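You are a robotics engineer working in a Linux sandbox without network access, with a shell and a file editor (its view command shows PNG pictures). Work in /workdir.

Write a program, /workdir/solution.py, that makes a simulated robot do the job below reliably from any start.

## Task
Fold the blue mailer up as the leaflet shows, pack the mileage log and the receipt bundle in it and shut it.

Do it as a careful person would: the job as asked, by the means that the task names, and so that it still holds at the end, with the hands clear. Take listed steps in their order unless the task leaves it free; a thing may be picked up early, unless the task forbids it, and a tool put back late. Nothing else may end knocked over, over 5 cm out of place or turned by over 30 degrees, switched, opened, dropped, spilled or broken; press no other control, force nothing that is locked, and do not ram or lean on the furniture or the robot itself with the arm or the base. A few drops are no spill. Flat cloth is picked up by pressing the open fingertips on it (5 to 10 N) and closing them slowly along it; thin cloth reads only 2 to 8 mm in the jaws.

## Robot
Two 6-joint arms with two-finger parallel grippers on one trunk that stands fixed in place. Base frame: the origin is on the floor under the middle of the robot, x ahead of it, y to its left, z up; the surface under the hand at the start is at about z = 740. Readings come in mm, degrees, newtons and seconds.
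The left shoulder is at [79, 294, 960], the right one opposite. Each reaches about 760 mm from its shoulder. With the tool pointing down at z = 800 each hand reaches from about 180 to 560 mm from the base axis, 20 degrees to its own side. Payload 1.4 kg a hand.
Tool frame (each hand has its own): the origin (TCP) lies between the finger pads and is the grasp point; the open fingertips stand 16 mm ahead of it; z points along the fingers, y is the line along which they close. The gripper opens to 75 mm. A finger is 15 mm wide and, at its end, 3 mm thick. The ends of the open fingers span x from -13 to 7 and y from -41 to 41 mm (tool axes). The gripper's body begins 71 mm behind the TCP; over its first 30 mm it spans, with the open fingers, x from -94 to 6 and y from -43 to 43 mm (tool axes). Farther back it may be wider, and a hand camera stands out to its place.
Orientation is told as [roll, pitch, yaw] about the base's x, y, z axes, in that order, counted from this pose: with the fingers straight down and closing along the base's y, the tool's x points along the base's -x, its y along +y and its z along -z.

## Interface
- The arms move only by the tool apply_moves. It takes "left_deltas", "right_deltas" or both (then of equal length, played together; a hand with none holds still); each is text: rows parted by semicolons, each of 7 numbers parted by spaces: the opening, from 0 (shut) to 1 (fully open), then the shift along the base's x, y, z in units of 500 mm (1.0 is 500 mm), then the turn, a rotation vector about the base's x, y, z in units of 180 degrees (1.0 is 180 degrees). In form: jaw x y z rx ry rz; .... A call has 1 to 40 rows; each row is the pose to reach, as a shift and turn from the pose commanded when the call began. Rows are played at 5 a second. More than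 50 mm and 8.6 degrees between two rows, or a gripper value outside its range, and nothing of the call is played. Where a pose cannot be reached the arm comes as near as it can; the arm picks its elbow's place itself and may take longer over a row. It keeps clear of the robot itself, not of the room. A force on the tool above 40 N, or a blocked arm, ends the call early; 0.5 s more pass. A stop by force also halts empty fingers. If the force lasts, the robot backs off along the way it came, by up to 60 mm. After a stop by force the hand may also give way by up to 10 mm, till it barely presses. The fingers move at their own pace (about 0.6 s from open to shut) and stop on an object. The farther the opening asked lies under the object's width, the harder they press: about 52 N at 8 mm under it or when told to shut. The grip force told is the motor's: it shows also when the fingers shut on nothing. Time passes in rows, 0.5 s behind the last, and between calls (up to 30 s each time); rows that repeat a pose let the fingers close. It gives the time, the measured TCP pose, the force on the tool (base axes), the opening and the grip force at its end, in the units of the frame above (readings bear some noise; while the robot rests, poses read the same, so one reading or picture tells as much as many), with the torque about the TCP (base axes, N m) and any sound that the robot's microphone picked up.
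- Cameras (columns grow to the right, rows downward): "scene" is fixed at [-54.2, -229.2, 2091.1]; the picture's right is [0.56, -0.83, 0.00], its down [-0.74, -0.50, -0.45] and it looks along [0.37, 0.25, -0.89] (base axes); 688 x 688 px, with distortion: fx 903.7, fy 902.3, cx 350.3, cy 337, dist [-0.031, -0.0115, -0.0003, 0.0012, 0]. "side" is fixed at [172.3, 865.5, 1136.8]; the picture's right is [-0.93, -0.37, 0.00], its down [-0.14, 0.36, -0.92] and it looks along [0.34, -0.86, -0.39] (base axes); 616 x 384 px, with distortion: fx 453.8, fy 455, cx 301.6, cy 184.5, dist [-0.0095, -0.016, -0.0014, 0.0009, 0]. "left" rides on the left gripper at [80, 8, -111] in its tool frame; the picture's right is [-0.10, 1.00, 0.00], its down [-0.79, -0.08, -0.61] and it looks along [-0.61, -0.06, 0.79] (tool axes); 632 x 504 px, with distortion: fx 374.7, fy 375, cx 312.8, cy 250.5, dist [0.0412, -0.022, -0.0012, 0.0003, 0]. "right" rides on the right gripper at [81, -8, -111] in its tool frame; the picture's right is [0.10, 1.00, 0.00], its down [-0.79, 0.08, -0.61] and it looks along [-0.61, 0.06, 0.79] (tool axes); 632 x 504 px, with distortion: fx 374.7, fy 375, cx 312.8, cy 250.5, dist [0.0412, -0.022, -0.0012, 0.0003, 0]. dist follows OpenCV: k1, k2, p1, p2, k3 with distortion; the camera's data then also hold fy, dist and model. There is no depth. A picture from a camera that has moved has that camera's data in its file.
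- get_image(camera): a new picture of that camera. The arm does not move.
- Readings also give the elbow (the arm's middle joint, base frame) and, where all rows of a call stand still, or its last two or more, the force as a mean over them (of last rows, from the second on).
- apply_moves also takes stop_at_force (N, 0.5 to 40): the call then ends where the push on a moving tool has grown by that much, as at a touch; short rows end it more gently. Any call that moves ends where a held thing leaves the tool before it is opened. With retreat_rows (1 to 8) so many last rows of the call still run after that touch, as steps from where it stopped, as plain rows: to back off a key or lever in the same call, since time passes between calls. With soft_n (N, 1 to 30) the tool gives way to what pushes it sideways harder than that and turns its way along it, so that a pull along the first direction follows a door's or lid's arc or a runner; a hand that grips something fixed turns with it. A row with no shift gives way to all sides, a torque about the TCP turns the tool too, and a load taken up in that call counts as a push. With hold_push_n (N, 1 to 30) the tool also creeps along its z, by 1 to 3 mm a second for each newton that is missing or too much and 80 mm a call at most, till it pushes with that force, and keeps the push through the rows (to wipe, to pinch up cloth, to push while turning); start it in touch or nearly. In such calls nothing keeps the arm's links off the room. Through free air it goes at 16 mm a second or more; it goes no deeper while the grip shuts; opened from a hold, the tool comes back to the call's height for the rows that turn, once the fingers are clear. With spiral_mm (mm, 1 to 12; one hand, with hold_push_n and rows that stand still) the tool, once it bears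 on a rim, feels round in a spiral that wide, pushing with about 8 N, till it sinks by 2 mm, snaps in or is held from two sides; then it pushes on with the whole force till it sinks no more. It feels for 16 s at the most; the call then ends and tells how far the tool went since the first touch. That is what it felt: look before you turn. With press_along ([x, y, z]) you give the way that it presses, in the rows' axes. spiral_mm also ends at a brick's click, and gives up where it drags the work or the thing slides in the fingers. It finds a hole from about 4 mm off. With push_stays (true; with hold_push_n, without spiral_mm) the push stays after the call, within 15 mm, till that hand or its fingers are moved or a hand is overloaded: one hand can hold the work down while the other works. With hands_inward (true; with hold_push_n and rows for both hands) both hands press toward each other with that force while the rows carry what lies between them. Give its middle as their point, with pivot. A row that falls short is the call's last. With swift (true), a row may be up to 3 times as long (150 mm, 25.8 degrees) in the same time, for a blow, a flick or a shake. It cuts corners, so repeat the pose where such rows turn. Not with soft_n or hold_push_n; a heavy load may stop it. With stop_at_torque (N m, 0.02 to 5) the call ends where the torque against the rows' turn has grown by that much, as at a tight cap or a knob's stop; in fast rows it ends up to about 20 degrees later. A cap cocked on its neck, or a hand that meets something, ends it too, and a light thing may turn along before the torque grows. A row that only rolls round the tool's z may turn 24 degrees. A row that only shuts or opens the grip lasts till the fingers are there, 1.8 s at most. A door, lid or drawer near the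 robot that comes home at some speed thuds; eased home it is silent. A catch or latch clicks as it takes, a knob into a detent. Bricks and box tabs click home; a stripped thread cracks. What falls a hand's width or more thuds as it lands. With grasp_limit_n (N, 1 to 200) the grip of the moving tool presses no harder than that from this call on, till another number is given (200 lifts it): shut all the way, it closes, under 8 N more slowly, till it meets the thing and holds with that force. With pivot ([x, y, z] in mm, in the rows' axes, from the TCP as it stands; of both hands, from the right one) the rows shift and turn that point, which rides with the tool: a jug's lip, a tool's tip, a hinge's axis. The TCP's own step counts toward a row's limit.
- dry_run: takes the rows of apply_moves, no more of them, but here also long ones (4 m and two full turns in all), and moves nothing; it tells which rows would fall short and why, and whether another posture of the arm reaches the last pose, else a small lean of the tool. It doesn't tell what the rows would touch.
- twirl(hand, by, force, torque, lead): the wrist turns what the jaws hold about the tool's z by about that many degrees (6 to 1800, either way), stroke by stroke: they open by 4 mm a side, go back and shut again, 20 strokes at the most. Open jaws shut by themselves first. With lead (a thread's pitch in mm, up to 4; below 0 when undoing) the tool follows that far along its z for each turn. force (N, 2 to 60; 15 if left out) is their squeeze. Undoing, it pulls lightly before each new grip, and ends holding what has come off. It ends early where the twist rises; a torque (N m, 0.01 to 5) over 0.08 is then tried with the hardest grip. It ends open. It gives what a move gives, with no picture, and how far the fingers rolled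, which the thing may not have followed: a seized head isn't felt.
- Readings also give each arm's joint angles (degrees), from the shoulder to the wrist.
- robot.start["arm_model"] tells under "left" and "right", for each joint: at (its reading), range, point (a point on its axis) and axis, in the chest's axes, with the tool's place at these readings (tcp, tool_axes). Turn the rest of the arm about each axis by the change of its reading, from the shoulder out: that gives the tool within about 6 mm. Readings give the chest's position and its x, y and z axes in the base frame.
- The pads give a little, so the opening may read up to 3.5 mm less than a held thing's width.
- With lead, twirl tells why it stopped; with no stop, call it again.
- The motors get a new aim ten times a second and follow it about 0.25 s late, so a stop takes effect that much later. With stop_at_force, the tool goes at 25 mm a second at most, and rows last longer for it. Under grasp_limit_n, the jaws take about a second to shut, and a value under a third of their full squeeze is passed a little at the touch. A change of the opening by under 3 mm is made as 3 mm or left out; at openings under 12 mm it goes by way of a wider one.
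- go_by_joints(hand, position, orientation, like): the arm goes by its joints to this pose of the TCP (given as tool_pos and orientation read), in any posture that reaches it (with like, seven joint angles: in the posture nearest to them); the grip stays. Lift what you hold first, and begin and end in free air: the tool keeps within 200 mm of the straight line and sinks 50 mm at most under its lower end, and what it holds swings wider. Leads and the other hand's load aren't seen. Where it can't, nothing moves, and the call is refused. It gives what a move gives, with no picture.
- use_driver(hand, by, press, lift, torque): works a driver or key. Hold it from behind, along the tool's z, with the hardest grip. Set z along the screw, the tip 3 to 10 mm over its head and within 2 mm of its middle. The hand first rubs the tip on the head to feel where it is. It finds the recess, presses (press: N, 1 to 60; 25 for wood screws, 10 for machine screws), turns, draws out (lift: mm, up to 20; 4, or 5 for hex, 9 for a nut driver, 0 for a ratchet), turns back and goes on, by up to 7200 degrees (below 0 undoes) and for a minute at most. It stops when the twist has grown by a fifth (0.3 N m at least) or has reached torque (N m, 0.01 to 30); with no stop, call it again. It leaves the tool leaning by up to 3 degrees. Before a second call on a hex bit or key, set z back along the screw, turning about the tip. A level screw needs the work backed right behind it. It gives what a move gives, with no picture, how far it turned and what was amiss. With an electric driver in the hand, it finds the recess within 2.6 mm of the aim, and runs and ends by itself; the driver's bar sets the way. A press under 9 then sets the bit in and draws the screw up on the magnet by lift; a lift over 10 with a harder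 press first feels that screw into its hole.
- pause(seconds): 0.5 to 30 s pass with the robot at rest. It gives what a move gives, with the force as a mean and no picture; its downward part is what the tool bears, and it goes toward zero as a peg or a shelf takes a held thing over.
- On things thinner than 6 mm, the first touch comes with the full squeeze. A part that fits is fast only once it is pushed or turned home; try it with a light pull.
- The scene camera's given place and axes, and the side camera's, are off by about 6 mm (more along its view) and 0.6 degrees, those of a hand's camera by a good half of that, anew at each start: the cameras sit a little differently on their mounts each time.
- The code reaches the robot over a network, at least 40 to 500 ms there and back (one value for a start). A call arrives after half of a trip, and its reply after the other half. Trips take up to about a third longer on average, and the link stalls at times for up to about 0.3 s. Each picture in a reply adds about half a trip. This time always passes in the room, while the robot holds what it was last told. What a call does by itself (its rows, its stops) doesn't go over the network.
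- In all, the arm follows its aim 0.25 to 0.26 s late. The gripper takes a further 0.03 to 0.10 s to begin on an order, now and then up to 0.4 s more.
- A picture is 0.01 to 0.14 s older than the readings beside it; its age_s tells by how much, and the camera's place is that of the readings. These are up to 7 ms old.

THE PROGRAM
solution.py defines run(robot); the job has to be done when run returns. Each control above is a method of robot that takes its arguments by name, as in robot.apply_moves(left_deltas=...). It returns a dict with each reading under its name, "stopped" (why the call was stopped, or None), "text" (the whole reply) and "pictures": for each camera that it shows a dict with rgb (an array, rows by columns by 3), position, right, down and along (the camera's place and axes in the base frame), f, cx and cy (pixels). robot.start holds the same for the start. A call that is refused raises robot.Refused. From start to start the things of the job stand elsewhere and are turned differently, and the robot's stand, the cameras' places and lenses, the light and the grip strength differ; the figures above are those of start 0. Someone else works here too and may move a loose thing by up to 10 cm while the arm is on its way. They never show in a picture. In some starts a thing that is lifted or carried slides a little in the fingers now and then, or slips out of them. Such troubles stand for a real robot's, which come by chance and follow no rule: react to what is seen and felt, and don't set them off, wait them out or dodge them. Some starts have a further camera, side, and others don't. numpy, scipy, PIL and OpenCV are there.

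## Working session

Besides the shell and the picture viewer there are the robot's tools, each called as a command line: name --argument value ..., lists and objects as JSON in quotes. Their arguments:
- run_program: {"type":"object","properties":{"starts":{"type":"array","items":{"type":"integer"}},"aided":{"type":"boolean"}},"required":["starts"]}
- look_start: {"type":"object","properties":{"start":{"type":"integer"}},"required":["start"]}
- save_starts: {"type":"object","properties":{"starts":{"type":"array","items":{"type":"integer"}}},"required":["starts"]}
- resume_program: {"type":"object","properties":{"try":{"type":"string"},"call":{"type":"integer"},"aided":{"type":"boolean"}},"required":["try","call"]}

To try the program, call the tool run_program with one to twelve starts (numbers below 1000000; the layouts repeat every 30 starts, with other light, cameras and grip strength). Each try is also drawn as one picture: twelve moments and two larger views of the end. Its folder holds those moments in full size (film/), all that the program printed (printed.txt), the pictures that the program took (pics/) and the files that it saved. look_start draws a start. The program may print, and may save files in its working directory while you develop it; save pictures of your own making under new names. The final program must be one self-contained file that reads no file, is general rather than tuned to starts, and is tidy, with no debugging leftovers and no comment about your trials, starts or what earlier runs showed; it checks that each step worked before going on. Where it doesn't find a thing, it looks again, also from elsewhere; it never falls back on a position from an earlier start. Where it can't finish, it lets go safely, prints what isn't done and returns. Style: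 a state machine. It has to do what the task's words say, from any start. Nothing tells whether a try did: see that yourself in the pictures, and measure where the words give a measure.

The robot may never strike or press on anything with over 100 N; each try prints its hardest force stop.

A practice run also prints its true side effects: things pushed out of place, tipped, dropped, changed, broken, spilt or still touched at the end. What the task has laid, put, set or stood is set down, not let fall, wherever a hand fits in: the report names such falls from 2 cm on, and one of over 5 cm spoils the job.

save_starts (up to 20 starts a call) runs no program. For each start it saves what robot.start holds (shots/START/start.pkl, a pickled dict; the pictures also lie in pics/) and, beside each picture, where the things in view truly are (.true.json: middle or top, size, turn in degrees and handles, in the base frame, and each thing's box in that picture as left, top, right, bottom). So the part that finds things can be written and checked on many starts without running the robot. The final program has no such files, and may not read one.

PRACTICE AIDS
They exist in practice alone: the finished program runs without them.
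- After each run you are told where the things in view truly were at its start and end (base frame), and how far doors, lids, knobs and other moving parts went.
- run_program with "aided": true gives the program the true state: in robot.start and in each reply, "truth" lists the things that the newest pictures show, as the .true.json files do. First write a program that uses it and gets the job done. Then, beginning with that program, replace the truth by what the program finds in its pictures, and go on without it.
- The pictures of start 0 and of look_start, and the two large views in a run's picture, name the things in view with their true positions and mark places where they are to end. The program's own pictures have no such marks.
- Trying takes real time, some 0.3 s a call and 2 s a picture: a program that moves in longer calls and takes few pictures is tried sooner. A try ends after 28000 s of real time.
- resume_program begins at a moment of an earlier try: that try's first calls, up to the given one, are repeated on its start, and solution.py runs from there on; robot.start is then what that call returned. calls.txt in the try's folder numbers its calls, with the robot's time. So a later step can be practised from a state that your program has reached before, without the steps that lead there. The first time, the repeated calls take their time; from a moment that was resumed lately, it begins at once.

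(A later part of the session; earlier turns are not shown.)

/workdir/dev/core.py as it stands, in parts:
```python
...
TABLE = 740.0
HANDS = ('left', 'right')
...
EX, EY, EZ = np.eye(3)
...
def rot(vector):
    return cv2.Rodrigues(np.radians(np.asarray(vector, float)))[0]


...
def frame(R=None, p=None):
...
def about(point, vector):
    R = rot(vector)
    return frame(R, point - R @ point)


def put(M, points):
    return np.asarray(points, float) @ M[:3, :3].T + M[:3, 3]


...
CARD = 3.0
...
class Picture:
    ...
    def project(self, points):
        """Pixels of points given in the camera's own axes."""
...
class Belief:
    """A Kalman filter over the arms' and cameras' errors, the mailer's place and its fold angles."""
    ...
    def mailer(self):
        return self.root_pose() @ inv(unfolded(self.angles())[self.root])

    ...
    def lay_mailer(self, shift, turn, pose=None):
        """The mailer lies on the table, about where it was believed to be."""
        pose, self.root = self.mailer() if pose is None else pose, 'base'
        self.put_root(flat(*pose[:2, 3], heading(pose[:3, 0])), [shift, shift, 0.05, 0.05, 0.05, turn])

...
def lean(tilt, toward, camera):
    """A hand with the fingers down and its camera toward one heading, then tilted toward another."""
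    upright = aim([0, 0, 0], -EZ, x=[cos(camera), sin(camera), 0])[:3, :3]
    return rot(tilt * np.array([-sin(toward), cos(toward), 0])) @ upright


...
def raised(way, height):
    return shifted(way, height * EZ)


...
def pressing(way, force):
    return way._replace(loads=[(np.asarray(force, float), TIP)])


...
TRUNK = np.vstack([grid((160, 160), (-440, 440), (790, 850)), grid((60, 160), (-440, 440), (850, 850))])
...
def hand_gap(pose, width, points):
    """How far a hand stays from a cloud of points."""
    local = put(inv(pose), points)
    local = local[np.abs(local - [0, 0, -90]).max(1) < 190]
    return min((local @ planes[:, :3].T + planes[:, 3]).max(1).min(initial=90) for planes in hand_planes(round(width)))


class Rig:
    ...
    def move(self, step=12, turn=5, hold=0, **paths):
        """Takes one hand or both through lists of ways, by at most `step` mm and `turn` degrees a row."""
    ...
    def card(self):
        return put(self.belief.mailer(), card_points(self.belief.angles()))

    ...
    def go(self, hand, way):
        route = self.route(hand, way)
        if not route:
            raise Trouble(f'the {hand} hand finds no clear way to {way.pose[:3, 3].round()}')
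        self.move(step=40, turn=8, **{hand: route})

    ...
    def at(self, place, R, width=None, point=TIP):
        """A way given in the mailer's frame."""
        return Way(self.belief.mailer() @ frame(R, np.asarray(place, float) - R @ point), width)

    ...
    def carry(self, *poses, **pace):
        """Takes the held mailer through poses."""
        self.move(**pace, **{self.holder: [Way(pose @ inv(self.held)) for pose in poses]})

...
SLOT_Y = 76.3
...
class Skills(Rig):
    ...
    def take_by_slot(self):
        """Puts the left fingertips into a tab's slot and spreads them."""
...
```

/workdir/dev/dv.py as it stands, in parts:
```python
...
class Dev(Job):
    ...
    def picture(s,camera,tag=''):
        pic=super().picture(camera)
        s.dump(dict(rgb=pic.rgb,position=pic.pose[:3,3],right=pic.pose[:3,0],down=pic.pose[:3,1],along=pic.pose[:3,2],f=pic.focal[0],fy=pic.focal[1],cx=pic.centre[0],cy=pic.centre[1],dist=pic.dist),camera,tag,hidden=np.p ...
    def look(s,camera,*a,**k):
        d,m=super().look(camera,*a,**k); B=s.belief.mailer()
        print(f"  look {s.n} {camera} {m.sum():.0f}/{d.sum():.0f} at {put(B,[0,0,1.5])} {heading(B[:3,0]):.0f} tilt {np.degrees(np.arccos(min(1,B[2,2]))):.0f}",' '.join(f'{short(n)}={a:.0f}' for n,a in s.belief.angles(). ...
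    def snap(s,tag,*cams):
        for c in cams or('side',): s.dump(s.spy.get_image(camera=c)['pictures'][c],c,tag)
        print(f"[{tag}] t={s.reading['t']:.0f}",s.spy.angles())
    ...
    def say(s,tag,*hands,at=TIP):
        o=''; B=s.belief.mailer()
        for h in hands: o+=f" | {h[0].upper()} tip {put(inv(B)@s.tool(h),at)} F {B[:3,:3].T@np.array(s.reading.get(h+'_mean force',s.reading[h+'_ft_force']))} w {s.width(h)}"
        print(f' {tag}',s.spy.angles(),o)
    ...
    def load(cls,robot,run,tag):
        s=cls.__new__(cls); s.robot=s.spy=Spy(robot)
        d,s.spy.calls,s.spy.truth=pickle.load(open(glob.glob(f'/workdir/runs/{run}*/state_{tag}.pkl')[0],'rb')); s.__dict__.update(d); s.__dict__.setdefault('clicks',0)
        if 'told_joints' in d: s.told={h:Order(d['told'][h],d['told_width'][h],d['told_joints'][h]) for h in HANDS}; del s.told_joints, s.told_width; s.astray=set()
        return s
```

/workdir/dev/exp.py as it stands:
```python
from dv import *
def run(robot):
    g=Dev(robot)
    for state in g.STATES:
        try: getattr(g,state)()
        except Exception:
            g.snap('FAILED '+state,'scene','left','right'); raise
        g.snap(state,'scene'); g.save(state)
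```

```bash
cd /workdir; sed -n 290,560p src/e_steps.py; cat dev/fake.py dev/sheet.py dev/allfake.sh
```

```text
        lag = put(self.belief.mailer() @ inv(place) @ left[-1].pose, TIP) - put(self.tool('left'), TIP)
        return frame(p=0.7 * lag) @ place

    def wait(self, seconds):
        self.reading = self.listen(self.robot.pause(seconds=seconds))

    def fold_back_wall(self):
        self.park('left')
        self.carry(ALOFT, step=15, turn=4)
        self.belief.loosen(Belief.PLACE, [3, 3, 3, 2, 2, 2])
        self.look('scene')
        self.go('left', drawn_back(self.round_back_crease(self.belief.mailer(), 0, 14)[0], 45))
        self.look('left')
        place = start = self.belief.mailer()
        self.turn_back_wall(place, (0,), 14)
        for angles in ((0, 15, 30), (45, 60), (75, 90), (105, 115), (130,), (138,), (148,)):
            place = self.turn_back_wall(place, angles)
        for _ in range(2):
            lever = WALL_X - self.tip_on_mailer('left', pad(1, self.width('left')))[0]
            self.grip('left', 2 + lever * 0.5)
        self.wait(SETTING_TIME)
        self.turn_back_wall(place, (140, 125), 1)
        self.turn_back_wall(start, (110, 95, 85), 8)
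        self.belief.expect('back wall', 90, 5)
        for hand in HANDS:
            self.belief.expect(hand + ' back ear', -28, 8)
        self.move(left=[drawn_back(self.goal['left'], 70)])

    def fold_front_wall(self):
        self.park('left')
        self.carry(front_wall_pose(0), step=15, turn=4)
        self.belief.loosen(Belief.PLACE, [3, 3, 3, 2, 2, 2])
        self.look('scene')
        self.pinch_strip('left')
        self.pinch_front_wall()
        strip = inv(self.belief.mailer()) @ self.goal['left'].pose
        self.turn_front_wall((10, 30, 50, 70, 90, 105, 118), strip)
        self.wait(SETTING_TIME)
        self.turn_front_wall((100, 80, 62), strip)
        self.belief.expect('back wall', 78, 6)
        self.grip('left', 30)
        self.move(step=15, left=[drawn_back(self.goal['left'], 90)])
        self.park('left')

    def set_down(self):
        place = flat(360, 165, 0)
        self.move(step=15, turn=4, right=[self.held_at(frame(p=height * EZ) @ place, front)
                                          for height, front in ((130, 62), (55, 62), (10, 78), (0, 90))])
        self.press_down()
        self.look('scene')


    # ------------------------------------------------------------ packing

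    def over_item(self, item, grip, width, height=0):
        return Way(frame(p=height * EZ) @ item @ grip, width)

    def in_mailer(self, level, end, off=(0, 0, 0)):
        """Where an item is let go: leaning to the front, so that the fingers stay clear of the lid."""
        return self.belief.mailer() @ frame(rot(EY * -12) @ rot(EZ * 90 * end), np.add([8, 0, CARD + level + 9], off))

    def plan_grip(self, item, level):
        """A grip (the tool in the item's frame) with which the right hand reaches both the item and the mailer."""
        for cant, tilt, camera in itertools.product((0, 5, -5, 10, -10), (15, 5, 25, -5, 35), (0, 180)):
            grip = frame(rot(EX * cant) @ lean(tilt, camera, camera), [0, 0, 3 + abs(cant) / 3]) @ frame(p=-TIP)
            end = 1 if camera else -1
            poses = [frame(p=h * EZ) @ item for h in (0, 70)] + [self.in_mailer(level, end), self.in_mailer(0, end, ABOVE)]
            if all(self.reaches('right', Way(pose @ grip, 70), 8) for pose in poses):
                return grip, end
        raise Trouble('the right hand cannot reach the item')

    def see_item(self, camera, item, middle, reach, **level):
        picture = self.picture(camera)
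        pose, fit = find_item(picture, self.belief.camera(picture), item, middle, reach, **level)
        return pose if fit > 0.45 else None

    def locate(self, item):
        """Looks for an item with the scene camera, and then with the right hand from here and there."""
        for view in [None] + SURVEY:
            if view:
                self.go('right', view)
            pose = self.see_item('right' if view else 'scene', item, (430, -200), 320)
            if pose is not None:
                return pose
        raise Trouble(f'the {item.name} is nowhere to be seen')

    def pick(self, item, level):
        """Returns the grip and which way round the item is to go in."""
        pose = self.locate(item)
        for _ in range(4):
            grip, end = self.plan_grip(pose, level)
            self.go('right', self.over_item(pose, grip, FULL_WIDTH, 60))
            aimed, pose = pose, self.see_item('right', item, pose[:2, 3], 110)
            if pose is None:
                pose = self.locate(item)
                continue
            if pose[:3, 0] @ aimed[:3, 0] < 0:
                pose = pose @ flat(0, 0, 180, 0)
            if max(apart(pose, aimed)) < 15:
                break
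        else:
            raise Trouble(f'the {item.name} is not where it was seen')
        self.move(step=8, hold=1, right=[self.over_item(pose, grip, FULL_WIDTH, 35), self.over_item(pose, grip, FULL_WIDTH)])
        self.grip('right', item.breadth - 4)
        self.move(step=12, right=[self.over_item(pose, grip, None, 70)])
        return grip, end

    def put_in(self, item, level, grip, end):
        above = Way(self.in_mailer(0, end, ABOVE) @ grip)
        self.move(step=25, hold=1, right=[Way(self.in_mailer(0, end, ABOVE - 200 * EY) @ grip), above])
        self.look('right')
        self.move(step=6, hold=1, right=[Way(self.in_mailer(level, end) @ grip)])
        self.grip('right', item.breadth + 5)
        self.move(step=8, right=[above])

    # ------------------------------------------------------------ the lid

    def lid(self):
        return self.belief.mailer() @ unfolded(self.belief.angles())['lid']

    def pinch_lid(self):
        """The left fingers reach across the wing onto the lid."""
        R = FROM_SIDE['left']
        grip = frame(R, [138, 50, CARD / 2] - R @ TIP)
        self.go('left', drawn_back(Way(self.lid() @ grip, 36), 95))
        self.look('left')
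        self.move(step=10, hold=1, left=[Way(self.lid() @ grip)])
        self.grip('left', 0)
        self.carry_with('left', 'lid')
        self.move(left=[pressing(self.goal['left'], -3 * EZ)])

    def round_crease(self, name, angle, behind):
        """One fingertip on a flap of the lid at a fold angle, the other so far behind the lid."""
        R, spot, lever = LID_FOLDS[name]
        along, inward = fold_axes(name, angle)
        tip = spot + lever * along - CARD / 2 * inward
        width = max(tip[2] + behind, 6)
        return Way(self.lid() @ frame(R, tip - R @ pad(np.sign(R[2, 1]), width)), width)

    def fingertip(self, hand, name):
        """The pushing finger's tip from a flap's crease: along the flat flap and off it."""
        R, spot, _ = LID_FOLDS[name]
        tip = put(inv(self.lid()) @ self.tool(hand), pad(np.sign(R[2, 1]), self.width(hand))) - spot
        return np.array([tip @ PANELS[name].out, tip[2]])

    def push_flap(self, hand, name, angle, behind, force):
        """The force lags the aim: ahead of the flap it would make the fingertip slide toward the crease."""
        way = self.round_crease(name, angle, behind)
        finger = pad(np.sign(LID_FOLDS[name][0][2, 1]), way.width)
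        push = self.lid()[:3, :3] @ (force * fold_axes(name, angle - 15)[1] * [1, 1, behind > 0])
        bracing = self.goal[self.holder]
        reaction = (push * [-1, -1, 0], put(inv(bracing.pose) @ way.pose, finger))
        self.move(step=12, hold=1, **{hand: [way._replace(loads=[(push, finger)])],
                                      self.holder: [bracing._replace(loads=[bracing.loads[0], reaction])]})

    def push_round(self, hand, name, most):
        """Pushes a flap round, step by step as it follows. Returns the force that this takes."""
        self.go(hand, drawn_back(self.round_crease(name, -25, 0), 50))
        self.look(hand)
        self.push_flap(hand, name, -25, 0, 0)
        angle, lever, extra = 0, LID_FOLDS[name][2], 0
        for _ in range(16):
            target = min(angle + 22, most + 12)
            force = crease_moment(name, 90) / np.clip(lever, 26, 45) + extra
            self.push_flap(hand, name, target, 14, force)
            angle, lever = heading(self.fingertip(hand, name)), norm(self.fingertip(hand, name))
            extra = np.clip(extra + (target - angle) / 22, -1.5, 2)
            if angle > most:
                return force
        raise Trouble(f'the {name} does not fold')

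    def fold_wing(self, hand):
        """A wing has to stay square to the lid: it is squeezed toward the lid and springs back."""
        name = hand + ' lid wing'
        force = self.push_round(hand, name, 120)
        self.push_flap(hand, name, 138, 6, force)
        self.push_flap(hand, name, 150, 0, force)
        self.grip(hand, CARD - 0.47 * self.fingertip(hand, name)[0])
        self.wait(SETTING_TIME)
        self.push_flap(hand, name, 130, 5, force / 2)
        self.push_flap(hand, name, 85, 10, 0)
        self.move(step=10, **{hand: [drawn_back(self.goal[hand], 50)]})
        self.belief.expect(name, 91, 5)
        self.look(hand)

    def fold_tuck(self):
        """The tuck flap is folded no farther than need be: its spring is what keeps the lid shut."""
        self.push_round('right', 'tuck flap', 82)
        self.wait(SETTING_TIME)
        self.push_flap('right', 'tuck flap', 45, 14, 0)
        self.move(step=10, right=[drawn_back(self.goal['right'], 50)])
        self.belief.expect('tuck flap', 58, 8)
        self.look('right')

    def let_go(self, hand, width, back):
        self.move(hold=1, **{hand: [self.goal[hand]._replace(loads=())]})
        self.grip(hand, width)
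        if self.holder == hand:
            self.carry_with(None)
            self.belief.lay_mailer(3, 2)
        self.move(step=12, **{hand: [drawn_back(self.goal[hand], back)]})

    def hold_front(self):
        R = lean(15, -90, -90)
        self.go('right', self.at([-56, -62, 85], R, 36))
        self.look('right')
        self.move(step=10, hold=1, right=[self.at([-55, -52, 50], R), self.at([-53, -45, 24], R), self.at([-WALL_X, -42, 11], R, 20)])
        self.grip('right', 0)
        self.carry_with('right', 'base')
        self.move(hold=1, right=[pressing(self.goal['right'], -8 * EZ)])

    def astride_tuck(self, lid, tuck, slant=20, behind=0, gap=0, extra=0):
        """With the lid this far shut: one fingertip on the tuck flap, the other on or behind the lid."""
        along, inward = fold_axes('tuck flap', tuck)
        tip = [TUCK_X, 20, CARD / 2] + 34 * along - (CARD / 2 + gap) * inward
        R, width = rot(EY * slant) @ SHUTTING, tip[2] / cos(slant) + behind
        pose = self.belief.mailer() @ unfolded({'back wall': 90, 'lid': lid})['lid']
        push = pose[:3, :3] @ (blend({0: (-3.5, 0, 0.3), 35: (-3.5, 0, 2), 60: (-2.8, 0, 2)}, lid) + extra * EZ)
        return Way(pose @ frame(R, tip - R @ pad(-1, width)), width, [] if gap else [(push, TIP)])

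    def felt_lid(self):
        """How far lid and tuck flap are folded, by the fingertips that lie on them."""
        rear, front = (self.tip_on_mailer('left', pad(finger, self.width('left'))) for finger in (1, -1))
        out = rear - [WALL_X, 0, CARD / 2 + WALL_H]
        lid = heading([out[2], -out[0]]) + math.degrees(CARD / 2 / norm(out[::2]))
        out = put(inv(unfolded({'back wall': 90, 'lid': lid})['lid']), front) - [TUCK_X, 0, CARD / 2]
        return lid, heading(out[::2]) + math.degrees(CARD / 2 / norm(out[::2]))

    def on_lid(self, lid, tilt, width, force):
        """The rear fingertip on the lid."""
        R = rot(EY * (lid - tilt)) @ SHUTTING
        pose = unfolded({'back wall': 90, 'lid': lid})['lid'] @ frame(R, [LID_X + 60, 20, 0] - R @ pad(1, width))
        return pressing(Way(self.belief.mailer() @ pose, width), -force * EZ)

    def watch_lid(self, lid, tuck):
        self.belief.lay_mailer(4, 2)
        self.belief.expect('lid', lid, 5)
        self.belief.expect('tuck flap', tuck, 6)
        self.look('right')
        return self.belief.angle('lid'), self.belief.angle('tuck flap')

    def enter_tuck(self):
        """Turns the lid down with the tuck flap held just so far in that it passes the front wall."""
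        self.go('right', self.at([-65, -175, 70], lean(30, -105, -105), 60))
        start = self.watch_lid(0, self.belief.angle('tuck flap'))[1]
        self.go('left', raised(self.astride_tuck(0, start, 8, 14), 35))
        self.look('left')
        target, fold, extra = 10, 122, 0
        self.move(step=8, hold=1, left=[self.astride_tuck(0, start, 8, 14, 4), self.astride_tuck(3, 85, 16, 10),
                                       self.astride_tuck(8, 105, 20, 5), self.astride_tuck(target, fold)])
        for _ in range(14):
            lid, tuck = self.watch_lid(*self.felt_lid())
            if lid > 64:
                return
            fold += 0.6 * (np.clip(tuck, 115, 124) - tuck)
            extra = np.clip(extra + (target - lid + 2) / 20, -1, 2)
            if lid < 38 or tuck > 110:
                target = min(target + 9, lid + 14, 66)
            self.move(step=6, turn=4, hold=1, left=[self.astride_tuck(target, fold, extra=extra)])
        raise Trouble('the lid does not come down')

    def press_lid(self):
        self.move(step=6, turn=4, hold=1, left=[self.on_lid(68, 30, 42, 4), self.on_lid(70, 8, 56, 4)])
        self.move(step=5, turn=4, hold=2, left=[self.on_lid(80, 3, 56, 6), self.on_lid(90, 0, 56, 10)])
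        self.wait(2 * SETTING_TIME)
        way = self.on_lid(90, 0, 56, 0)
        self.move(step=2, left=[way, raised(way, 16)])
        self.move(left=[raised(way, 60)])
        for name in ('lid', 'tuck flap'):
            self.belief.expect(name, 90, 2)
"""kinematic dry run of exp.run: python3 fake.py [start]"""
import dv,os,sys,core,numpy as np,pickle,time
from core import *
import clear
N=int(sys.argv[1]) if len(sys.argv)>1 else 27
class Fake:
    class Refused(Exception): pass
    def pause(s,**k): return s.start
    go_by_joints=pause
    start=pickle.load(open(f'/workdir/shots/{N}/start.pkl','rb'))
import json
TR={t['name']:t for f in __import__('glob').glob(f'/workdir/shots/{N}/pics/*.true.json') for t in json.load(open(f))['things']}
import inspect
def STEP(): return [f.function for f in inspect.stack(0) if f.filename.endswith('core.py') and f.function not in ('move','go','grip','carry','go_any','play')][0]
def play(s,rows):
    for h in rows[0]:
        prev=s.told[h].pose; part=[r[h] for r in rows]
        for pose,w,q in part:
            d=apart(prev,pose); prev=pose
            if d[0]>49 or d[1]>8.5: print('BIG ROW',d)
            if clear.margin(h,q)<2: print('LIMIT',STEP(),h,np.argmin(np.minimum(q-s.arms[h].limits[:,0],s.arms[h].limits[:,1]-q)))
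            if hand_gap(pose,w,TRUNK)<20: print('TRUNK',STEP(),h,round(hand_gap(pose,w,TRUNK)/4)*4)
            X=put(pose,hand_points(round(w)))
            if h==s.holder:
                C=put(pose@s.held@inv(unfolded(s.belief.angles())[s.belief.root]),card_points(s.belief.angles())); X=np.vstack([X,C])
                if clear.beamgap(C)<14: print('CARD-BEAM',STEP(),round(clear.beamgap(C)))
            X=X[X[:,1]>-40]
            if len(X) and len(s.room):
                d=(s.room[:,0].min()+.65*(X[:,2]-TABLE)-X[:,0]).min()*.84
                if d<5: print('LEAFLET',STEP(),h,round(d/5)*5)
        if os.environ.get('VERB') and STEP() in os.environ['VERB'].split(','):
            for pose,w,q in part[::2]+part[-1:]: print('    ',STEP(),h[0],q.round().astype(int),clear.show('',inv(s.belief.mailer())@s.belief.tool(h,q),w,s.belief.angles(),8))
        s.told[h]=part[-1]
    if s.holder: s.belief.put_root(s.tool(s.holder)@s.held)
    s.reading['t']+=len(part)*.2+.8; return len(rows),None
def rep(s,tag,*a,**k):
    B=inv(s.belief.mailer()); o=f'{tag} t={s.reading["t"]:.0f}'
    for h in HANDS:
        w=s.goal[h]
        if norm((B@w.pose)[:3,3])<260: o+=f"  {h[0].upper()} {put(B@w.pose,TIP)} q{s.told[h].joints.round().astype(int)}"+clear.show('',B@w.pose,w.width,s.belief.angles(),5)
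    print(o,'gap %.0f'%clear.handgap(*s.told['left'][:2],*s.told['right'][:2]))
D=dv.Dev; D.play=play; D.snap=D.say=rep; D.peek=D.save=D.trust=lambda *a,**k:None; D.picture=lambda *a,**k:None
D.look=lambda *a,**k:(np.ones(len(NAMES))*20,np.ones(len(NAMES))*20)
D.tool=lambda s,h:s.goal[h].pose if hasattr(s,'goal') else s.read_pose(h); D.joints=lambda s,h:s.told[h].joints if hasattr(s,'told') else Rig.joints(s,h)
D.width=lambda s,h:max(2.,s.told[h].width) if hasattr(s,'told') else 75
D.tip_on_mailer=lambda s,h,point=TIP:put(inv(s.belief.mailer())@s.tool(h),point)-[0,0,3*(abs(put(inv(s.belief.mailer())@s.tool(h),TIP)[1])>74)]
Belief.see_mailer=lambda *a,**k:(np.ones(len(NAMES)),np.ones(len(NAMES))); Belief.see_fingertips=lambda *a:None; Belief.camera=lambda *a:None
m=TR['blue mailer']; core.find_blank=lambda *a:(flat(*m['centre'][:2],m['yaw']+90),1)
D.see_item=lambda s,c,it,*a,**k:flat(*TR[it.name]['centre'][:2],TR[it.name]['yaw'],744)
_seat=D.seat_tab
def seat(s,h): _seat(s,h); s.clicks+=1
D.seat_tab=seat
dv.FAKE=True
import exp; exp.FAKE=True; t=time.time(); exp.run(Fake()); print('cpu',round(time.time()-t,1))
import sys,glob,pickle,cv2,numpy as np,os
def sheet(run,cams=None,sel=None,cols=3,w=632,out='/workdir/pics/v.png',crop=True):
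    sys.path.insert(0,'/workdir/dev'); from lib import camT,proj,ap,inv
    ims=[]
    for f in sorted(glob.glob(run+'/snap_*.pkl')):
        n=int(os.path.basename(f).split('_')[1]); 
        if sel and not(sel[0]<=n<=sel[1]): continue
        p=pickle.load(open(f,'rb'))
        if cams and p['cam'] not in cams: continue
        im=np.ascontiguousarray(p['rgb'][...,::-1]); h=int(w*.8)
        if p['cam'] in('left','right'): im=cv2.resize(im[::-1,::-1],(w,h),interpolation=cv2.INTER_AREA)
        else:
            c=np.array(p['truth']['blue mailer']['centre'])+[0,0,40] if 'blue mailer' in p['truth'] else np.array([320,130,780.])
            Pc=ap(inv(camT(p)),c); u=proj(p,Pc); half=230*p['f']/Pc[2]; k=w/2/half
            im=cv2.warpAffine(im,np.array([[k,0,w/2-k*u[0]],[0,k,h/2-k*u[1]]]),(w,h),flags=cv2.INTER_CUBIC)
        im=np.ascontiguousarray(im)
        im=(255*(im/255.)**.8).astype(np.uint8)
        cv2.putText(im,f"{n} {p['cam']} {p['tag']}",(4,18),0,.55,(0,0,0),3);cv2.putText(im,f"{n} {p['cam']} {p['tag']}",(4,18),0,.55,(0,255,255),1)
        ims.append(im)
    while len(ims)%cols: ims.append(ims[0]*0)
    cv2.imwrite(out,np.vstack([np.hstack(ims[i:i+cols]) for i in range(0,len(ims),cols)]))
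if __name__=='__main__':
    import argparse; a=argparse.ArgumentParser(); a.add_argument('-r',default=None); a.add_argument('-c',default=''); a.add_argument('-s',type=int,nargs=2); a.add_argument('-n',type=int,default=3); a.add_argument('-w',type=int,default=500)
    a=a.parse_args(); run=sorted(glob.glob('/workdir/runs/'+(a.r or '')+'*'))[-1]; print(run)
    sheet(run,a.c.split(',') if a.c else None,a.s,a.n,a.w)
#!/bin/bash
one(){ echo "$1: $(python3 fake.py $1 2>&1 | grep -v '^  \|^Traceback\|^cpu\| t=[0-9]' | uniq | tail -${T:-8} | cut -c1-130 | tr '\n' '|')"; }
export -f one; echo ${@:-$(seq 0 29)} | tr ' ' '\n' | xargs -P2 -I{} bash -c 'one {}' | sort -n
```

```bash
cd /workdir; for s in 21 10 27; do head -22 runs/086_start$s/log.txt | cut -c1-220; sed -n 20,36p runs/086_start$s/calls.txt | cut -c1-200; done; ls runs/086_start21 | head -30
```

```text
[begin] t=44 box [259.0, 240.0, 741.0] 15 tilt 0 
CP begin call 21 t 44.1
  look 9 left 90/90 at [254.8 236.7 741.5] 15 tilt 0  | TRUE box [259.0, 240.0, 741.0] 15 tilt 0 
[take] t=62 box [258.0, 240.0, 741.0] 15 tilt 0 
CP take call 29 t 61.8
  look 11 left 1/55 at [344.3 116.5 949.5] 55 tilt 5  | TRUE box [258.0, 240.0, 741.0] 15 tilt 0 
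[hand_over] t=81 box [258.0, 240.0, 741.0] 15 tilt 0 
CP hand_over call 37 t 81.4
  look 13 scene 0/0 at [ 395.2   24.9 1153.9] 86 tilt 62  | TRUE box [258.0, 240.0, 741.0] 15 tilt 0 
  look 14 left 0/41 at [ 395.7   24.9 1154.1] 86 tilt 62  | TRUE box [258.0, 240.0, 741.0] 15 tilt 0 
[back_wall] t=123 box [258.0, 240.0, 741.0] 15 tilt 0 
CP back_wall call 57 t 122.6
  look 16 scene 25/309 at [429.5  40.9 977.7] 45 tilt 44 bw=85 lbe=-28 rbe=-28 | TRUE box [258.0, 240.0, 741.0] 15 tilt 0 
  look 17 scene 21/220 at [353.9 142.4 741.5] -4 tilt 0 fw=89 bw=69 lbe=-28 rbe=-30 | TRUE box [258.0, 240.0, 742.0] 15 tilt 0 
[front_wall] t=176 box [258.0, 240.0, 742.0] 15 tilt 0 
CP front_wall call 76 t 176.5
  look 19 left 1/77 at [354.2 142.4 741.5] -4 tilt 0 fw=89 bw=69 lbe=-28 rbe=-30 | TRUE box [258.0, 240.0, 742.0] 15 tilt 0 
  look 20 left 5/108 at [353.3 142.4 741.5] -4 tilt 0 fw=89 bw=68 lbe=92 rbe=-29 | TRUE box [258.0, 240.0, 742.0] 15 tilt 0 
  look 21 left 2/145 at [353.1 142.5 741.5] -4 tilt 0 fw=89 bw=68 lbe=93 rbe=-29 | TRUE box [258.0, 240.0, 742.0] 15 tilt 0 
  look 22 left 1/75 at [354.  142.3 741.5] -3 tilt 0 fw=89 bw=69 lfe=92 lbe=94 rbe=-29 | TRUE box [258.0, 240.0, 742.0] 15 tilt 0 
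[left_ears] t=223 box [258.0, 240.0, 742.0] 15 tilt 0 
CP left_ears call 90 t 223.4
20 44.1 s apply_moves
21 44.2 s get_image
22 46.6 s apply_moves
23 46.8 s get_image
24 49.3 s apply_moves
25 52.0 s apply_moves
26 54.1 s apply_moves
27 57.1 s apply_moves
28 61.8 s apply_moves
29 62.0 s get_image
30 62.2 s get_image
31 71.1 s apply_moves
32 73.2 s apply_moves
33 76.6 s apply_moves
34 78.5 s apply_moves
35 80.1 s apply_moves
36 81.4 s apply_moves
[begin] t=43 box [243.0, 183.0, 741.0] 33 tilt 0 
CP begin call 21 t 43.3
  look 9 left 50/85 at [246.1 179.8 741.5] 33 tilt 0  | TRUE box [243.0, 183.0, 741.0] 33 tilt 0 
[take] t=65 box [241.0, 185.0, 742.0] 33 tilt 0 
CP take call 30 t 64.8
  look 11 left 6/58 at [342.8 116.1 950.1] 56 tilt 6  | TRUE box [241.0, 185.0, 742.0] 33 tilt 0 
[hand_over] t=86 box [241.0, 185.0, 742.0] 33 tilt 0 
CP hand_over call 38 t 85.6
  look 13 scene 15/249 at [ 395.8   25.3 1156.1] 85 tilt 65  | TRUE box [241.0, 185.0, 742.0] 33 tilt 0 
  look 14 left 0/64 at [ 396.1   25.4 1155.9] 85 tilt 65  | TRUE box [241.0, 185.0, 742.0] 33 tilt 0 
[back_wall] t=129 box [241.0, 185.0, 742.0] 33 tilt 0 
CP back_wall call 58 t 128.9
  look 16 scene 17/283 at [423.5  41.6 978. ] 42 tilt 41 bw=96 lbe=-28 rbe=-28 | TRUE box [241.0, 185.0, 742.0] 33 tilt 0 
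  look 17 scene 17/220 at [348.5 150.3 741.5] -4 tilt 0 fw=89 bw=79 lbe=-28 rbe=-28 | TRUE box [241.0, 185.0, 741.0] 33 tilt 0 
[front_wall] t=184 box [241.0, 185.0, 741.0] 33 tilt 0 
CP front_wall call 77 t 184.4
  look 19 left 2/75 at [348.3 150.5 741.5] -4 tilt 0 fw=89 bw=79 lbe=-26 rbe=-28 | TRUE box [241.0, 185.0, 741.0] 33 tilt 0 
  look 20 left 14/119 at [348.1 150.9 741.5] -3 tilt 0 fw=90 bw=79 lbe=92 rbe=-28 | TRUE box [241.0, 185.0, 741.0] 33 tilt 0 
  look 21 left 4/155 at [348.2 150.8 741.5] -3 tilt 0 fw=90 bw=79 lbe=92 rbe=-28 | TRUE box [241.0, 185.0, 741.0] 33 tilt 0 
  look 22 left 8/82 at [348.4 151.6 741.5] -4 tilt 0 fw=90 bw=79 lfe=92 lbe=95 rbe=-28 | TRUE box [241.0, 185.0, 741.0] 33 tilt 0 
[left_ears] t=233 box [241.0, 185.0, 741.0] 33 tilt 0 
CP left_ears call 91 t 233.3
20 43.3 s apply_moves
21 43.5 s get_image
22 46.4 s apply_moves
23 46.7 s get_image
24 49.4 s apply_moves
25 52.1 s apply_moves
26 54.9 s apply_moves
27 57.1 s apply_moves
28 60.9 s apply_moves
29 64.8 s apply_moves
30 65.0 s get_image
31 65.4 s get_image
32 74.4 s apply_moves
33 77.0 s apply_moves
34 80.6 s apply_moves
35 82.5 s apply_moves
36 84.3 s apply_moves
[begin] t=44 box [377.0, 93.0, 741.0] -8 tilt 0 
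CP begin call 21 t 43.7
  look 9 left 97/97 at [369.7  93.7 741.5] -7 tilt 0  | TRUE box [377.0, 93.0, 741.0] -8 tilt 0 
[take] t=83 box [346.0, 114.0, 947.0] 54 tilt 5 
CP take call 36 t 83.3
  look 11 left 78/82 at [341.2 116.7 948.5] 55 tilt 5  | TRUE box [346.0, 114.0, 947.0] 54 tilt 5 
[hand_over] t=102 box [344.0, 120.0, 948.0] 56 tilt 5 fw=-2
CP hand_over call 44 t 102.3
  look 13 scene 229/230 at [ 396.6   19.1 1148.6] 87 tilt 63  | TRUE box [401.0, 19.0, 1151.0] 92 tilt 63 fw=-2
  look 14 left 53/67 at [ 398.5   20.  1150.1] 87 tilt 63  | TRUE box [401.0, 19.0, 1152.0] 92 tilt 63 fw=-2
[back_wall] t=142 box [404.0, 15.0, 1153.0] 93 tilt 63 fw=-1 bw=89 lbe=-35 rbe=-34
CP back_wall call 64 t 142.4
  look 16 scene 285/287 at [425.3  37.4 972.5] 44 tilt 43 bw=81 lbe=-34 rbe=-28 | TRUE box [429.0, 36.0, 973.0] 26 tilt 43 fw=-1 bw=81 lbe=-35 rbe=-34
  look 17 scene 124/128 at [359.6 165.8 741.5] 1 tilt 0 fw=91 bw=78 lbe=-34 rbe=-28 | TRUE box [367.0, 165.0, 741.0] 0 tilt 0 fw=90 bw=78 lbe=-25 rbe=-30
[front_wall] t=196 box [367.0, 165.0, 741.0] 0 tilt 0 fw=90 bw=78 lbe=-25 rbe=-30
CP front_wall call 83 t 196.3
  look 19 left 55/81 at [359.4 165.2 741.5] 1 tilt 0 fw=91 bw=77 lbe=-30 rbe=-28 | TRUE box [367.0, 165.0, 741.0] 0 tilt 0 fw=90 bw=78 lbe=-25 rbe=-30
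  look 20 left 130/133 at [359.2 165.1 741.5] 1 tilt 0 fw=91 bw=76 lbe=92 rbe=-28 | TRUE box [367.0, 164.0, 742.0] 0 tilt 0 fw=90 bw=76 lbe=92
  look 21 left 128/149 at [359.4 165.5 741.5] 1 tilt 0 fw=90 bw=75 lbe=92 rbe=-28 | TRUE box [367.0, 164.0, 741.0] 0 tilt 0 fw=90 bw=76 lbe=92 rbe=-30
  look 22 left 69/77 at [359.3 165.5 741.5] 1 tilt 0 fw=91 bw=75 lfe=92 lbe=92 rbe=-28 | TRUE box [367.0, 164.0, 741.0] 0 tilt 0 fw=90 bw=76 lfe=92 lbe=92 rbe=-30
[left_ears] t=243 box [367.0, 164.0, 741.0] 0 tilt 0 fw=90 bw=76 lfe=92 lbe=92 rbe=-30
CP left_ears call 97 t 243.2
20 43.7 s apply_moves
21 43.8 s get_image
22 47.1 s apply_moves
23 47.2 s get_image
24 49.8 s apply_moves
25 52.2 s apply_moves
26 54.6 s apply_moves
27 57.0 s apply_moves
28 59.5 s apply_moves
29 61.9 s apply_moves
30 64.3 s apply_moves
31 66.8 s apply_moves
32 69.2 s apply_moves
33 75.4 s apply_moves
34 77.5 s apply_moves
35 83.3 s apply_moves
36 83.4 s get_image
calls.txt
film
film.png
log.txt
pics
printed.txt
snap_001_scene.pkl
snap_002_left.pkl
snap_003_left.pkl
snap_004_left.pkl
snap_005_right.pkl
snap_006_right.pkl
snap_007_right.pkl
snap_008_scene.pkl
snap_009_left.pkl
snap_010_scene.pkl
snap_011_left.pkl
snap_012_scene.pkl
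snap_013_scene.pkl
snap_014_left.pkl
snap_015_scene.pkl
snap_016_scene.pkl
snap_017_scene.pkl
snap_018_scene.pkl
snap_019_left.pkl
snap_020_left.pkl
snap_021_left.pkl
snap_022_left.pkl
snap_023_scene.pkl
snap_024_scene.pkl
```

```bash
cd /workdir; cat > dev/exp.py <<'EOF'
from dv import *
def run(robot):
    run_=open('/workdir/dev/which').read().split()
    g=Dev.load(robot,run_[0],'begin'); self=g
    leans = [lean(tilt, 0, 180) for tilt in (10, 13, 16, 19, 22)]
    R = next((R for R in leans if hand_gap(self.at([0, SLOT_Y, -5], R).pose, 0, TRUNK) > 25), leans[-1])
    print(R)
    self.go('left', self.at([0, SLOT_Y, 28], R, 0))
    self.belief.lay_mailer(2, 1)
    self.look('left')
    for y in (68,77.3,79.3,75.3,81.3,73.3):
        way = self.at([-1, y, CARD + 1.3], R, 0)
        self.move(step=6, hold=1, left=[raised(way, 7), way, pressing(way, -5 * EZ)])
        g.say(f'tap {y}','left'); g.picture('left',f'tap {y}')
EOF
echo 086_start21 > dev/which
```

```text
(no output)
```

resume_program --try "086_start21" --call 21 --aided true

```text
start 21: the program ran to its end; ended at 64 s after 14 calls; force stops 0; side effects: records box is still touched; picture: runs/087_start21/film.png
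truly, at the start (base frame, mm): blue mailer middle [259.0, 240.0, 741.0], turned -75.0 degrees; mileage log middle [419.0, -141.0, 752.0], turned 174.0 degrees; blue mailer inside top [262.0, 241.0, 743.0], turned -75.0 degrees; receipt bundle middle [437.0, -43.0, 752.0], turned 165.0 degrees; blue mailer back wall middle [330.0, 259.0, 741.0], turned to -0.0 degrees (shut 90.0, open 0.0); blue mailer left back ear middle [303.0, 355.0, 741.0], turned to 0.0 degrees (shut 90.0, open 0.0); blue mailer left outer wall middle [230.0, 347.0, 741.0], turned to -0.0 degrees (shut 90.0, open 0.0); blue mailer front wall middle [187.0, 221.0, 741.0], turned to 0.0 degrees (shut 90.0, open 0.0); blue mailer left wall top middle [222.0, 377.0, 741.0], turned to -0.0 degrees (shut 90.0, open 0.0); blue mailer left front ear middle [163.0, 318.0, 741.0], turned to -0.0 degrees (shut 90.0, open 0.0); blue mailer lid middle [400.0, 278.0, 741.0], turned to -0.0 degrees (shut 90.0, open 0.0); blue mailer left lid wing middle [376.0, 366.0, 741.0], turned to 0.0 degrees (shut 90.0, open 0.0); blue mailer left inner wall middle [214.0, 406.0, 741.0], turned to -0.0 degrees (shut 90.0, open 0.0); blue mailer right back ear middle [354.0, 162.0, 741.0], turned to 0.0 degrees (shut 90.0, open 0.0); blue mailer right outer wall middle [287.0, 132.0, 741.0], turned to -0.0 degrees (shut 90.0, open 0.0); blue mailer right front ear middle [214.0, 124.0, 741.0], turned to -0.0 degrees (shut 90.0, open 0.0)
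truly, at the end (base frame, mm): blue mailer middle [257.0, 242.0, 741.0], turned -75.0 degrees; mileage log middle [419.0, -141.0, 752.0], turned 174.0 degrees; blue mailer inside top [261.0, 243.0, 743.0], turned -75.0 degrees; receipt bundle middle [437.0, -43.0, 752.0], turned 165.0 degrees; blue mailer left outer wall middle [229.0, 350.0, 742.0], turned to 0.0 degrees (shut 90.0, open 0.0); blue mailer left wall top middle [221.0, 380.0, 742.0], turned to -0.0 degrees (shut 90.0, open 0.0); blue mailer left back ear middle [302.0, 357.0, 742.0], turned to 0.0 degrees (shut 90.0, open 0.0); blue mailer left front ear middle [162.0, 321.0, 742.0], turned to 0.0 degrees (shut 90.0, open 0.0); blue mailer left inner wall middle [214.0, 409.0, 742.0], turned to -0.0 degrees (shut 90.0, open 0.0); blue mailer back wall middle [329.0, 261.0, 742.0], turned to 0.0 degrees (shut 90.0, open 0.0); blue mailer front wall middle [186.0, 224.0, 742.0], turned to 0.0 degrees (shut 90.0, open 0.0); blue mailer left lid wing middle [376.0, 368.0, 742.0], turned to 0.0 degrees (shut 90.0, open 0.0); blue mailer lid middle [399.0, 279.0, 742.0], turned to 0.0 degrees (shut 90.0, open 0.0); blue mailer right outer wall middle [285.0, 135.0, 742.0], turned to 0.0 degrees (shut 90.0, open 0.0); blue mailer right back ear middle [353.0, 164.0, 742.0], turned to 0.0 degrees (shut 90.0, open 0.0); blue mailer right front ear middle [212.0, 127.0, 742.0], turned to 0.0 degrees (shut 90.0, open 0.0)
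truly, parts that move: blue mailer back wall turns from 90 (shut) to 0 (open) degrees: -0 at the start, -0 to -0 on the way, 0 at the end; blue mailer left back ear turns from 90 (shut) to 0 (open) degrees: 0 at the start, 0 to 0 on the way, 0 at the end; blue mailer left outer wall turns from 90 (shut) to 0 (open) degrees: -0 at the start, -0 to -0 on the way, 0 at the end; blue mailer front wall turns from 90 (shut) to 0 (open) degrees: 0 at the start, 0 to 0 on the way, 0 at the end; blue mailer left wall top turns from 90 (shut) to 0 (open) degrees: -0 at the start, -0 to -0 on the way, -0 at the end; blue mailer left front ear turns from 90 (shut) to 0 (open) degrees: -0 at the start, -0 to -0 on the way, 0 at the end; blue mailer lid turns from 90 (shut) to 0 (open) degrees: -0 at the start, -0 to -0 on the way, 0 at the end; blue mailer left lid wing turns from 90 (shut) to 0 (open) degrees: 0 at the start, 0 to 0 on the way, 0 at the end
```

```bash
cd /workdir; cat runs/087*/log.txt | cut -c1-200; cat > dev/zoom.py <<'EOF'
import sys,glob,pickle,cv2,numpy as np,os
from core import *
run=sorted(glob.glob('/workdir/runs/'+sys.argv[1]+'*'))[-1]; a,b=int(sys.argv[2]),int(sys.argv[3]); half=int(sys.argv[4]) if len(sys.argv)>4 else 60
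ims=[]
for f in sorted(glob.glob(run+'/snap_*.pkl')):
    n=int(os.path.basename(f).split('_')[1])
    if not a<=n<=b: continue
    p=pickle.load(open(f,'rb'))
    if p['cam'] not in HANDS or 'mount' not in p: continue
    pic=Picture(p['cam'],p); e=p['x'][Belief.MOUNT[p['cam']]]
    u=pic.project(put(inv(p['mount']@frame(rot(e[3:]),e[:3])),np.array([5.5,0,16])))
    k=200/half
    im=cv2.warpAffine(np.ascontiguousarray(p['rgb'][...,::-1]),np.array([[-k,0,200+k*u[0]],[0,-k,200+k*u[1]]]),(400,400),flags=cv2.INTER_CUBIC)
    im=(255*(im/255.)**.7).astype(np.uint8); cv2.circle(im,(200,200),2,(0,0,255),-1)
    cv2.putText(im,f"{n} {p['tag']}",(4,18),0,.55,(0,255,255),1); ims.append(im)
cols=4
while len(ims)%cols: ims.append(ims[0]*0)
cv2.imwrite('/workdir/pics/v.png',np.vstack([np.hstack(ims[i:i+cols]) for i in range(0,len(ims),cols)]))
EOF
cd dev; python3 zoom.py 087 0 99 70
```

```text
[[-0.9  0.  -0.3]
 [ 0.   1.   0. ]
 [ 0.3 -0.  -0.9]]
  look 9 left 89/89 at [254.7 236.7 741.5] 15 tilt 0  | TRUE box [259.0, 240.0, 741.0] 15 tilt 0 
 tap 68 box [259.0, 240.0, 741.0] 15 tilt 0   | L tip [-0.8 69.5  6.3] F [ 0.5 -0.4  6.9] w 0.0
 tap 77.3 box [258.0, 241.0, 742.0] 15 tilt 0   | L tip [ 2.4 76.4  3.7] F [ 0.6 -0.3  5. ] w 0.0
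 tap 79.3 box [258.0, 241.0, 741.0] 15 tilt 0   | L tip [ 0.9 78.5  6. ] F [-0.4 -1.1  6.3] w 0.0
 tap 75.3 box [258.0, 241.0, 742.0] 15 tilt 0   | L tip [ 1.  75.6  3.6] F [-1.  -0.2  5.9] w 0.0
 tap 81.3 box [257.0, 243.0, 741.0] 15 tilt 0   | L tip [ 0.3 80.4  6.1] F [-0.8 -0.1  6.8] w 0.0
 tap 73.3 box [257.0, 242.0, 741.0] 15 tilt 0   | L tip [ 0.6 73.6  6.1] F [-0.   0.3  7.7] w 0.0
```

View /workdir/pics/v.png

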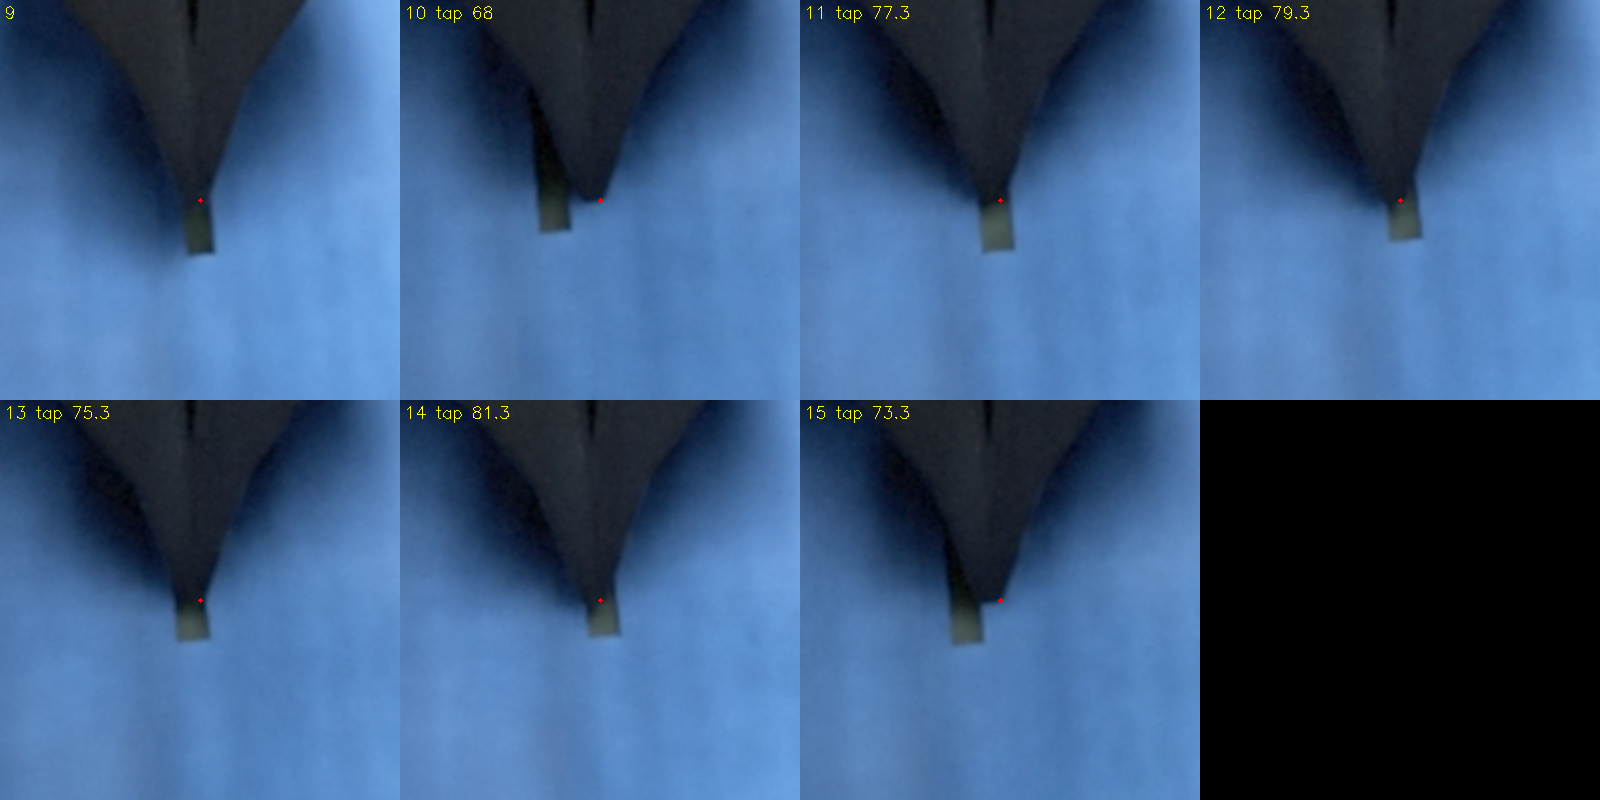

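```bash
cd /workdir; cat > dev/exp.py <<'EOF'
from dv import *
def run(robot):
    run_=open('/workdir/dev/which').read().split()
    g=Dev.load(robot,run_[0],'begin'); self=g
    g.take_by_slot()
    g.say('spread','left'); g.picture('left','spread'); g.snap('spread','side')
    start, near = self.belief.mailer(), self.card()[:, 0].min()
    out = max(0, 188 - near)
    tilt = 9 + out / 9
    print(near,out,tilt)
    def tipped(angle, ahead, height):
        return frame(p=[ahead, 0, height]) @ about([near, 0, TABLE], -angle * EY) @ start
    for a in ((0,0,3),(0,0,6),(tilt / 4, out / 8, 11),(tilt / 2, out / 4, 16)):
        self.carry(tipped(*a),step=8); g.picture('left',str(np.round(a))); g.say('lift','left'); g.snap('lift','side')
EOF
echo 086_start21 > dev/which
```

```text
(no output)
```

resume_program --try "086_start21" --call 21 --aided true

```text
start 21: the program ran to its end; ended at 61 s after 19 calls; force stops 0; side effects: none; picture: runs/088_start21/film.png
truly, at the start (base frame, mm): blue mailer middle [259.0, 240.0, 741.0], turned -75.0 degrees; mileage log middle [419.0, -141.0, 752.0], turned 174.0 degrees; blue mailer inside top [262.0, 241.0, 743.0], turned -75.0 degrees; receipt bundle middle [437.0, -43.0, 752.0], turned 165.0 degrees; blue mailer back wall middle [330.0, 259.0, 741.0], turned to -0.0 degrees (shut 90.0, open 0.0); blue mailer left back ear middle [303.0, 355.0, 741.0], turned to 0.0 degrees (shut 90.0, open 0.0); blue mailer left outer wall middle [230.0, 347.0, 741.0], turned to -0.0 degrees (shut 90.0, open 0.0); blue mailer front wall middle [187.0, 221.0, 741.0], turned to 0.0 degrees (shut 90.0, open 0.0); blue mailer left wall top middle [222.0, 377.0, 741.0], turned to -0.0 degrees (shut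 90.0, open 0.0); blue mailer left front ear middle [163.0, 318.0, 741.0], turned to -0.0 degrees (shut 90.0, open 0.0); blue mailer lid middle [400.0, 278.0, 741.0], turned to -0.0 degrees (shut 90.0, open 0.0); blue mailer left lid wing middle [376.0, 366.0, 741.0], turned to 0.0 degrees (shut 90.0, open 0.0); blue mailer left inner wall middle [214.0, 406.0, 741.0], turned to -0.0 degrees (shut 90.0, open 0.0); blue mailer right back ear middle [354.0, 162.0, 741.0], turned to 0.0 degrees (shut 90.0, open 0.0); blue mailer right outer wall middle [287.0, 132.0, 741.0], turned to -0.0 degrees (shut 90.0, open 0.0); blue mailer right front ear middle [214.0, 124.0, 741.0], turned to -0.0 degrees (shut 90.0, open 0.0)
truly, at the end (base frame, mm): blue mailer middle [259.0, 240.0, 741.0], turned -75.0 degrees; mileage log middle [419.0, -141.0, 752.0], turned 174.0 degrees; blue mailer inside top [262.0, 241.0, 743.0], turned -75.0 degrees; receipt bundle middle [437.0, -43.0, 752.0], turned 165.0 degrees; blue mailer left outer wall middle [229.0, 347.0, 742.0], turned to 0.0 degrees (shut 90.0, open 0.0); blue mailer left back ear middle [302.0, 356.0, 742.0], turned to 0.1 degrees (shut 90.0, open 0.0); blue mailer left wall top middle [221.0, 377.0, 742.0], turned to 0.0 degrees (shut 90.0, open 0.0); blue mailer left front ear middle [162.0, 317.0, 742.0], turned to 0.1 degrees (shut 90.0, open 0.0); blue mailer back wall middle [330.0, 260.0, 742.0], turned to 0.0 degrees (shut 90.0, open 0.0); blue mailer left inner wall middle [213.0, 406.0, 742.0], turned to 0.0 degrees (shut 90.0, open 0.0); blue mailer front wall middle [188.0, 221.0, 742.0], turned to 0.0 degrees (shut 90.0, open 0.0); blue mailer left lid wing middle [376.0, 367.0, 742.0], turned to 0.1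 degrees (shut 90.0, open 0.0); blue mailer lid middle [400.0, 279.0, 742.0], turned to -0.0 degrees (shut 90.0, open 0.0); blue mailer right back ear middle [355.0, 163.0, 742.0], turned to 0.0 degrees (shut 90.0, open 0.0); blue mailer right outer wall middle [288.0, 133.0, 742.0], turned to 0.1 degrees (shut 90.0, open 0.0); blue mailer right front ear middle [215.0, 125.0, 742.0], turned to 0.1 degrees (shut 90.0, open 0.0)
truly, parts that move: blue mailer back wall turns from 90 (shut) to 0 (open) degrees: -0 at the start, -0 to -0 on the way, 0 at the end; blue mailer left back ear turns from 90 (shut) to 0 (open) degrees: 0 at the start, 0 to 0.1 on the way, 0.1 at the end; blue mailer left outer wall turns from 90 (shut) to 0 (open) degrees: -0 at the start, -0 to -0 on the way, 0 at the end; blue mailer front wall turns from 90 (shut) to 0 (open) degrees: 0 at the start, 0 to 0 on the way, 0 at the end; blue mailer left wall top turns from 90 (shut) to 0 (open) degrees: -0 at the start, -0 to -0 on the way, 0 at the end; blue mailer left front ear turns from 90 (shut) to 0 (open) degrees: -0 at the start, -0 to 0.1 on the way, 0.1 at the end; blue mailer lid turns from 90 (shut) to 0 (open) degrees: -0 at the start, -0 to -0 on the way, -0 at the end; blue mailer left lid wing turns from 90 (shut) to 0 (open) degrees: 0 at the start, 0 to 0.1 on the way, 0.1 at the end
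```

```bash
cd /workdir; cat runs/088*/log.txt | cut -c1-200; cd dev; python3 zoom.py 088 0 99 70
```

```text
  look 9 left 88/88 at [254.8 236.7 741.5] 15 tilt 0  | TRUE box [259.0, 240.0, 741.0] 15 tilt 0 
 spread box [259.0, 240.0, 741.0] 15 tilt 0   | L tip [-1.6 76.   7.5] F [ 0.9 -0.1  1.7] w 11.8
[spread] t=54 box [259.0, 240.0, 741.0] 15 tilt 0 
134.94279733820107 53.057202661798925 14.895244740199882
 lift box [259.0, 240.0, 741.0] 15 tilt 0   | L tip [-1.6 76.   7.5] F [ 0.4  0.3 -1.3] w 11.8
[lift] t=56 box [259.0, 240.0, 741.0] 15 tilt 0 
 lift box [259.0, 240.0, 741.0] 15 tilt 0   | L tip [-1.6 76.   7.5] F [ 1.5  0.5 -0.3] w 11.8
[lift] t=57 box [259.0, 240.0, 741.0] 15 tilt 0 
 lift box [259.0, 240.0, 741.0] 15 tilt 0   | L tip [-1.6 76.   7.5] F [-0.1 -0.8 -1.2] w 11.8
[lift] t=59 box [259.0, 240.0, 741.0] 15 tilt 0 
 lift box [259.0, 240.0, 741.0] 15 tilt 0   | L tip [-1.6 76.   7.5] F [-1.2  0.4 -0.9] w 11.8
[lift] t=60 box [259.0, 240.0, 741.0] 15 tilt 0 
```

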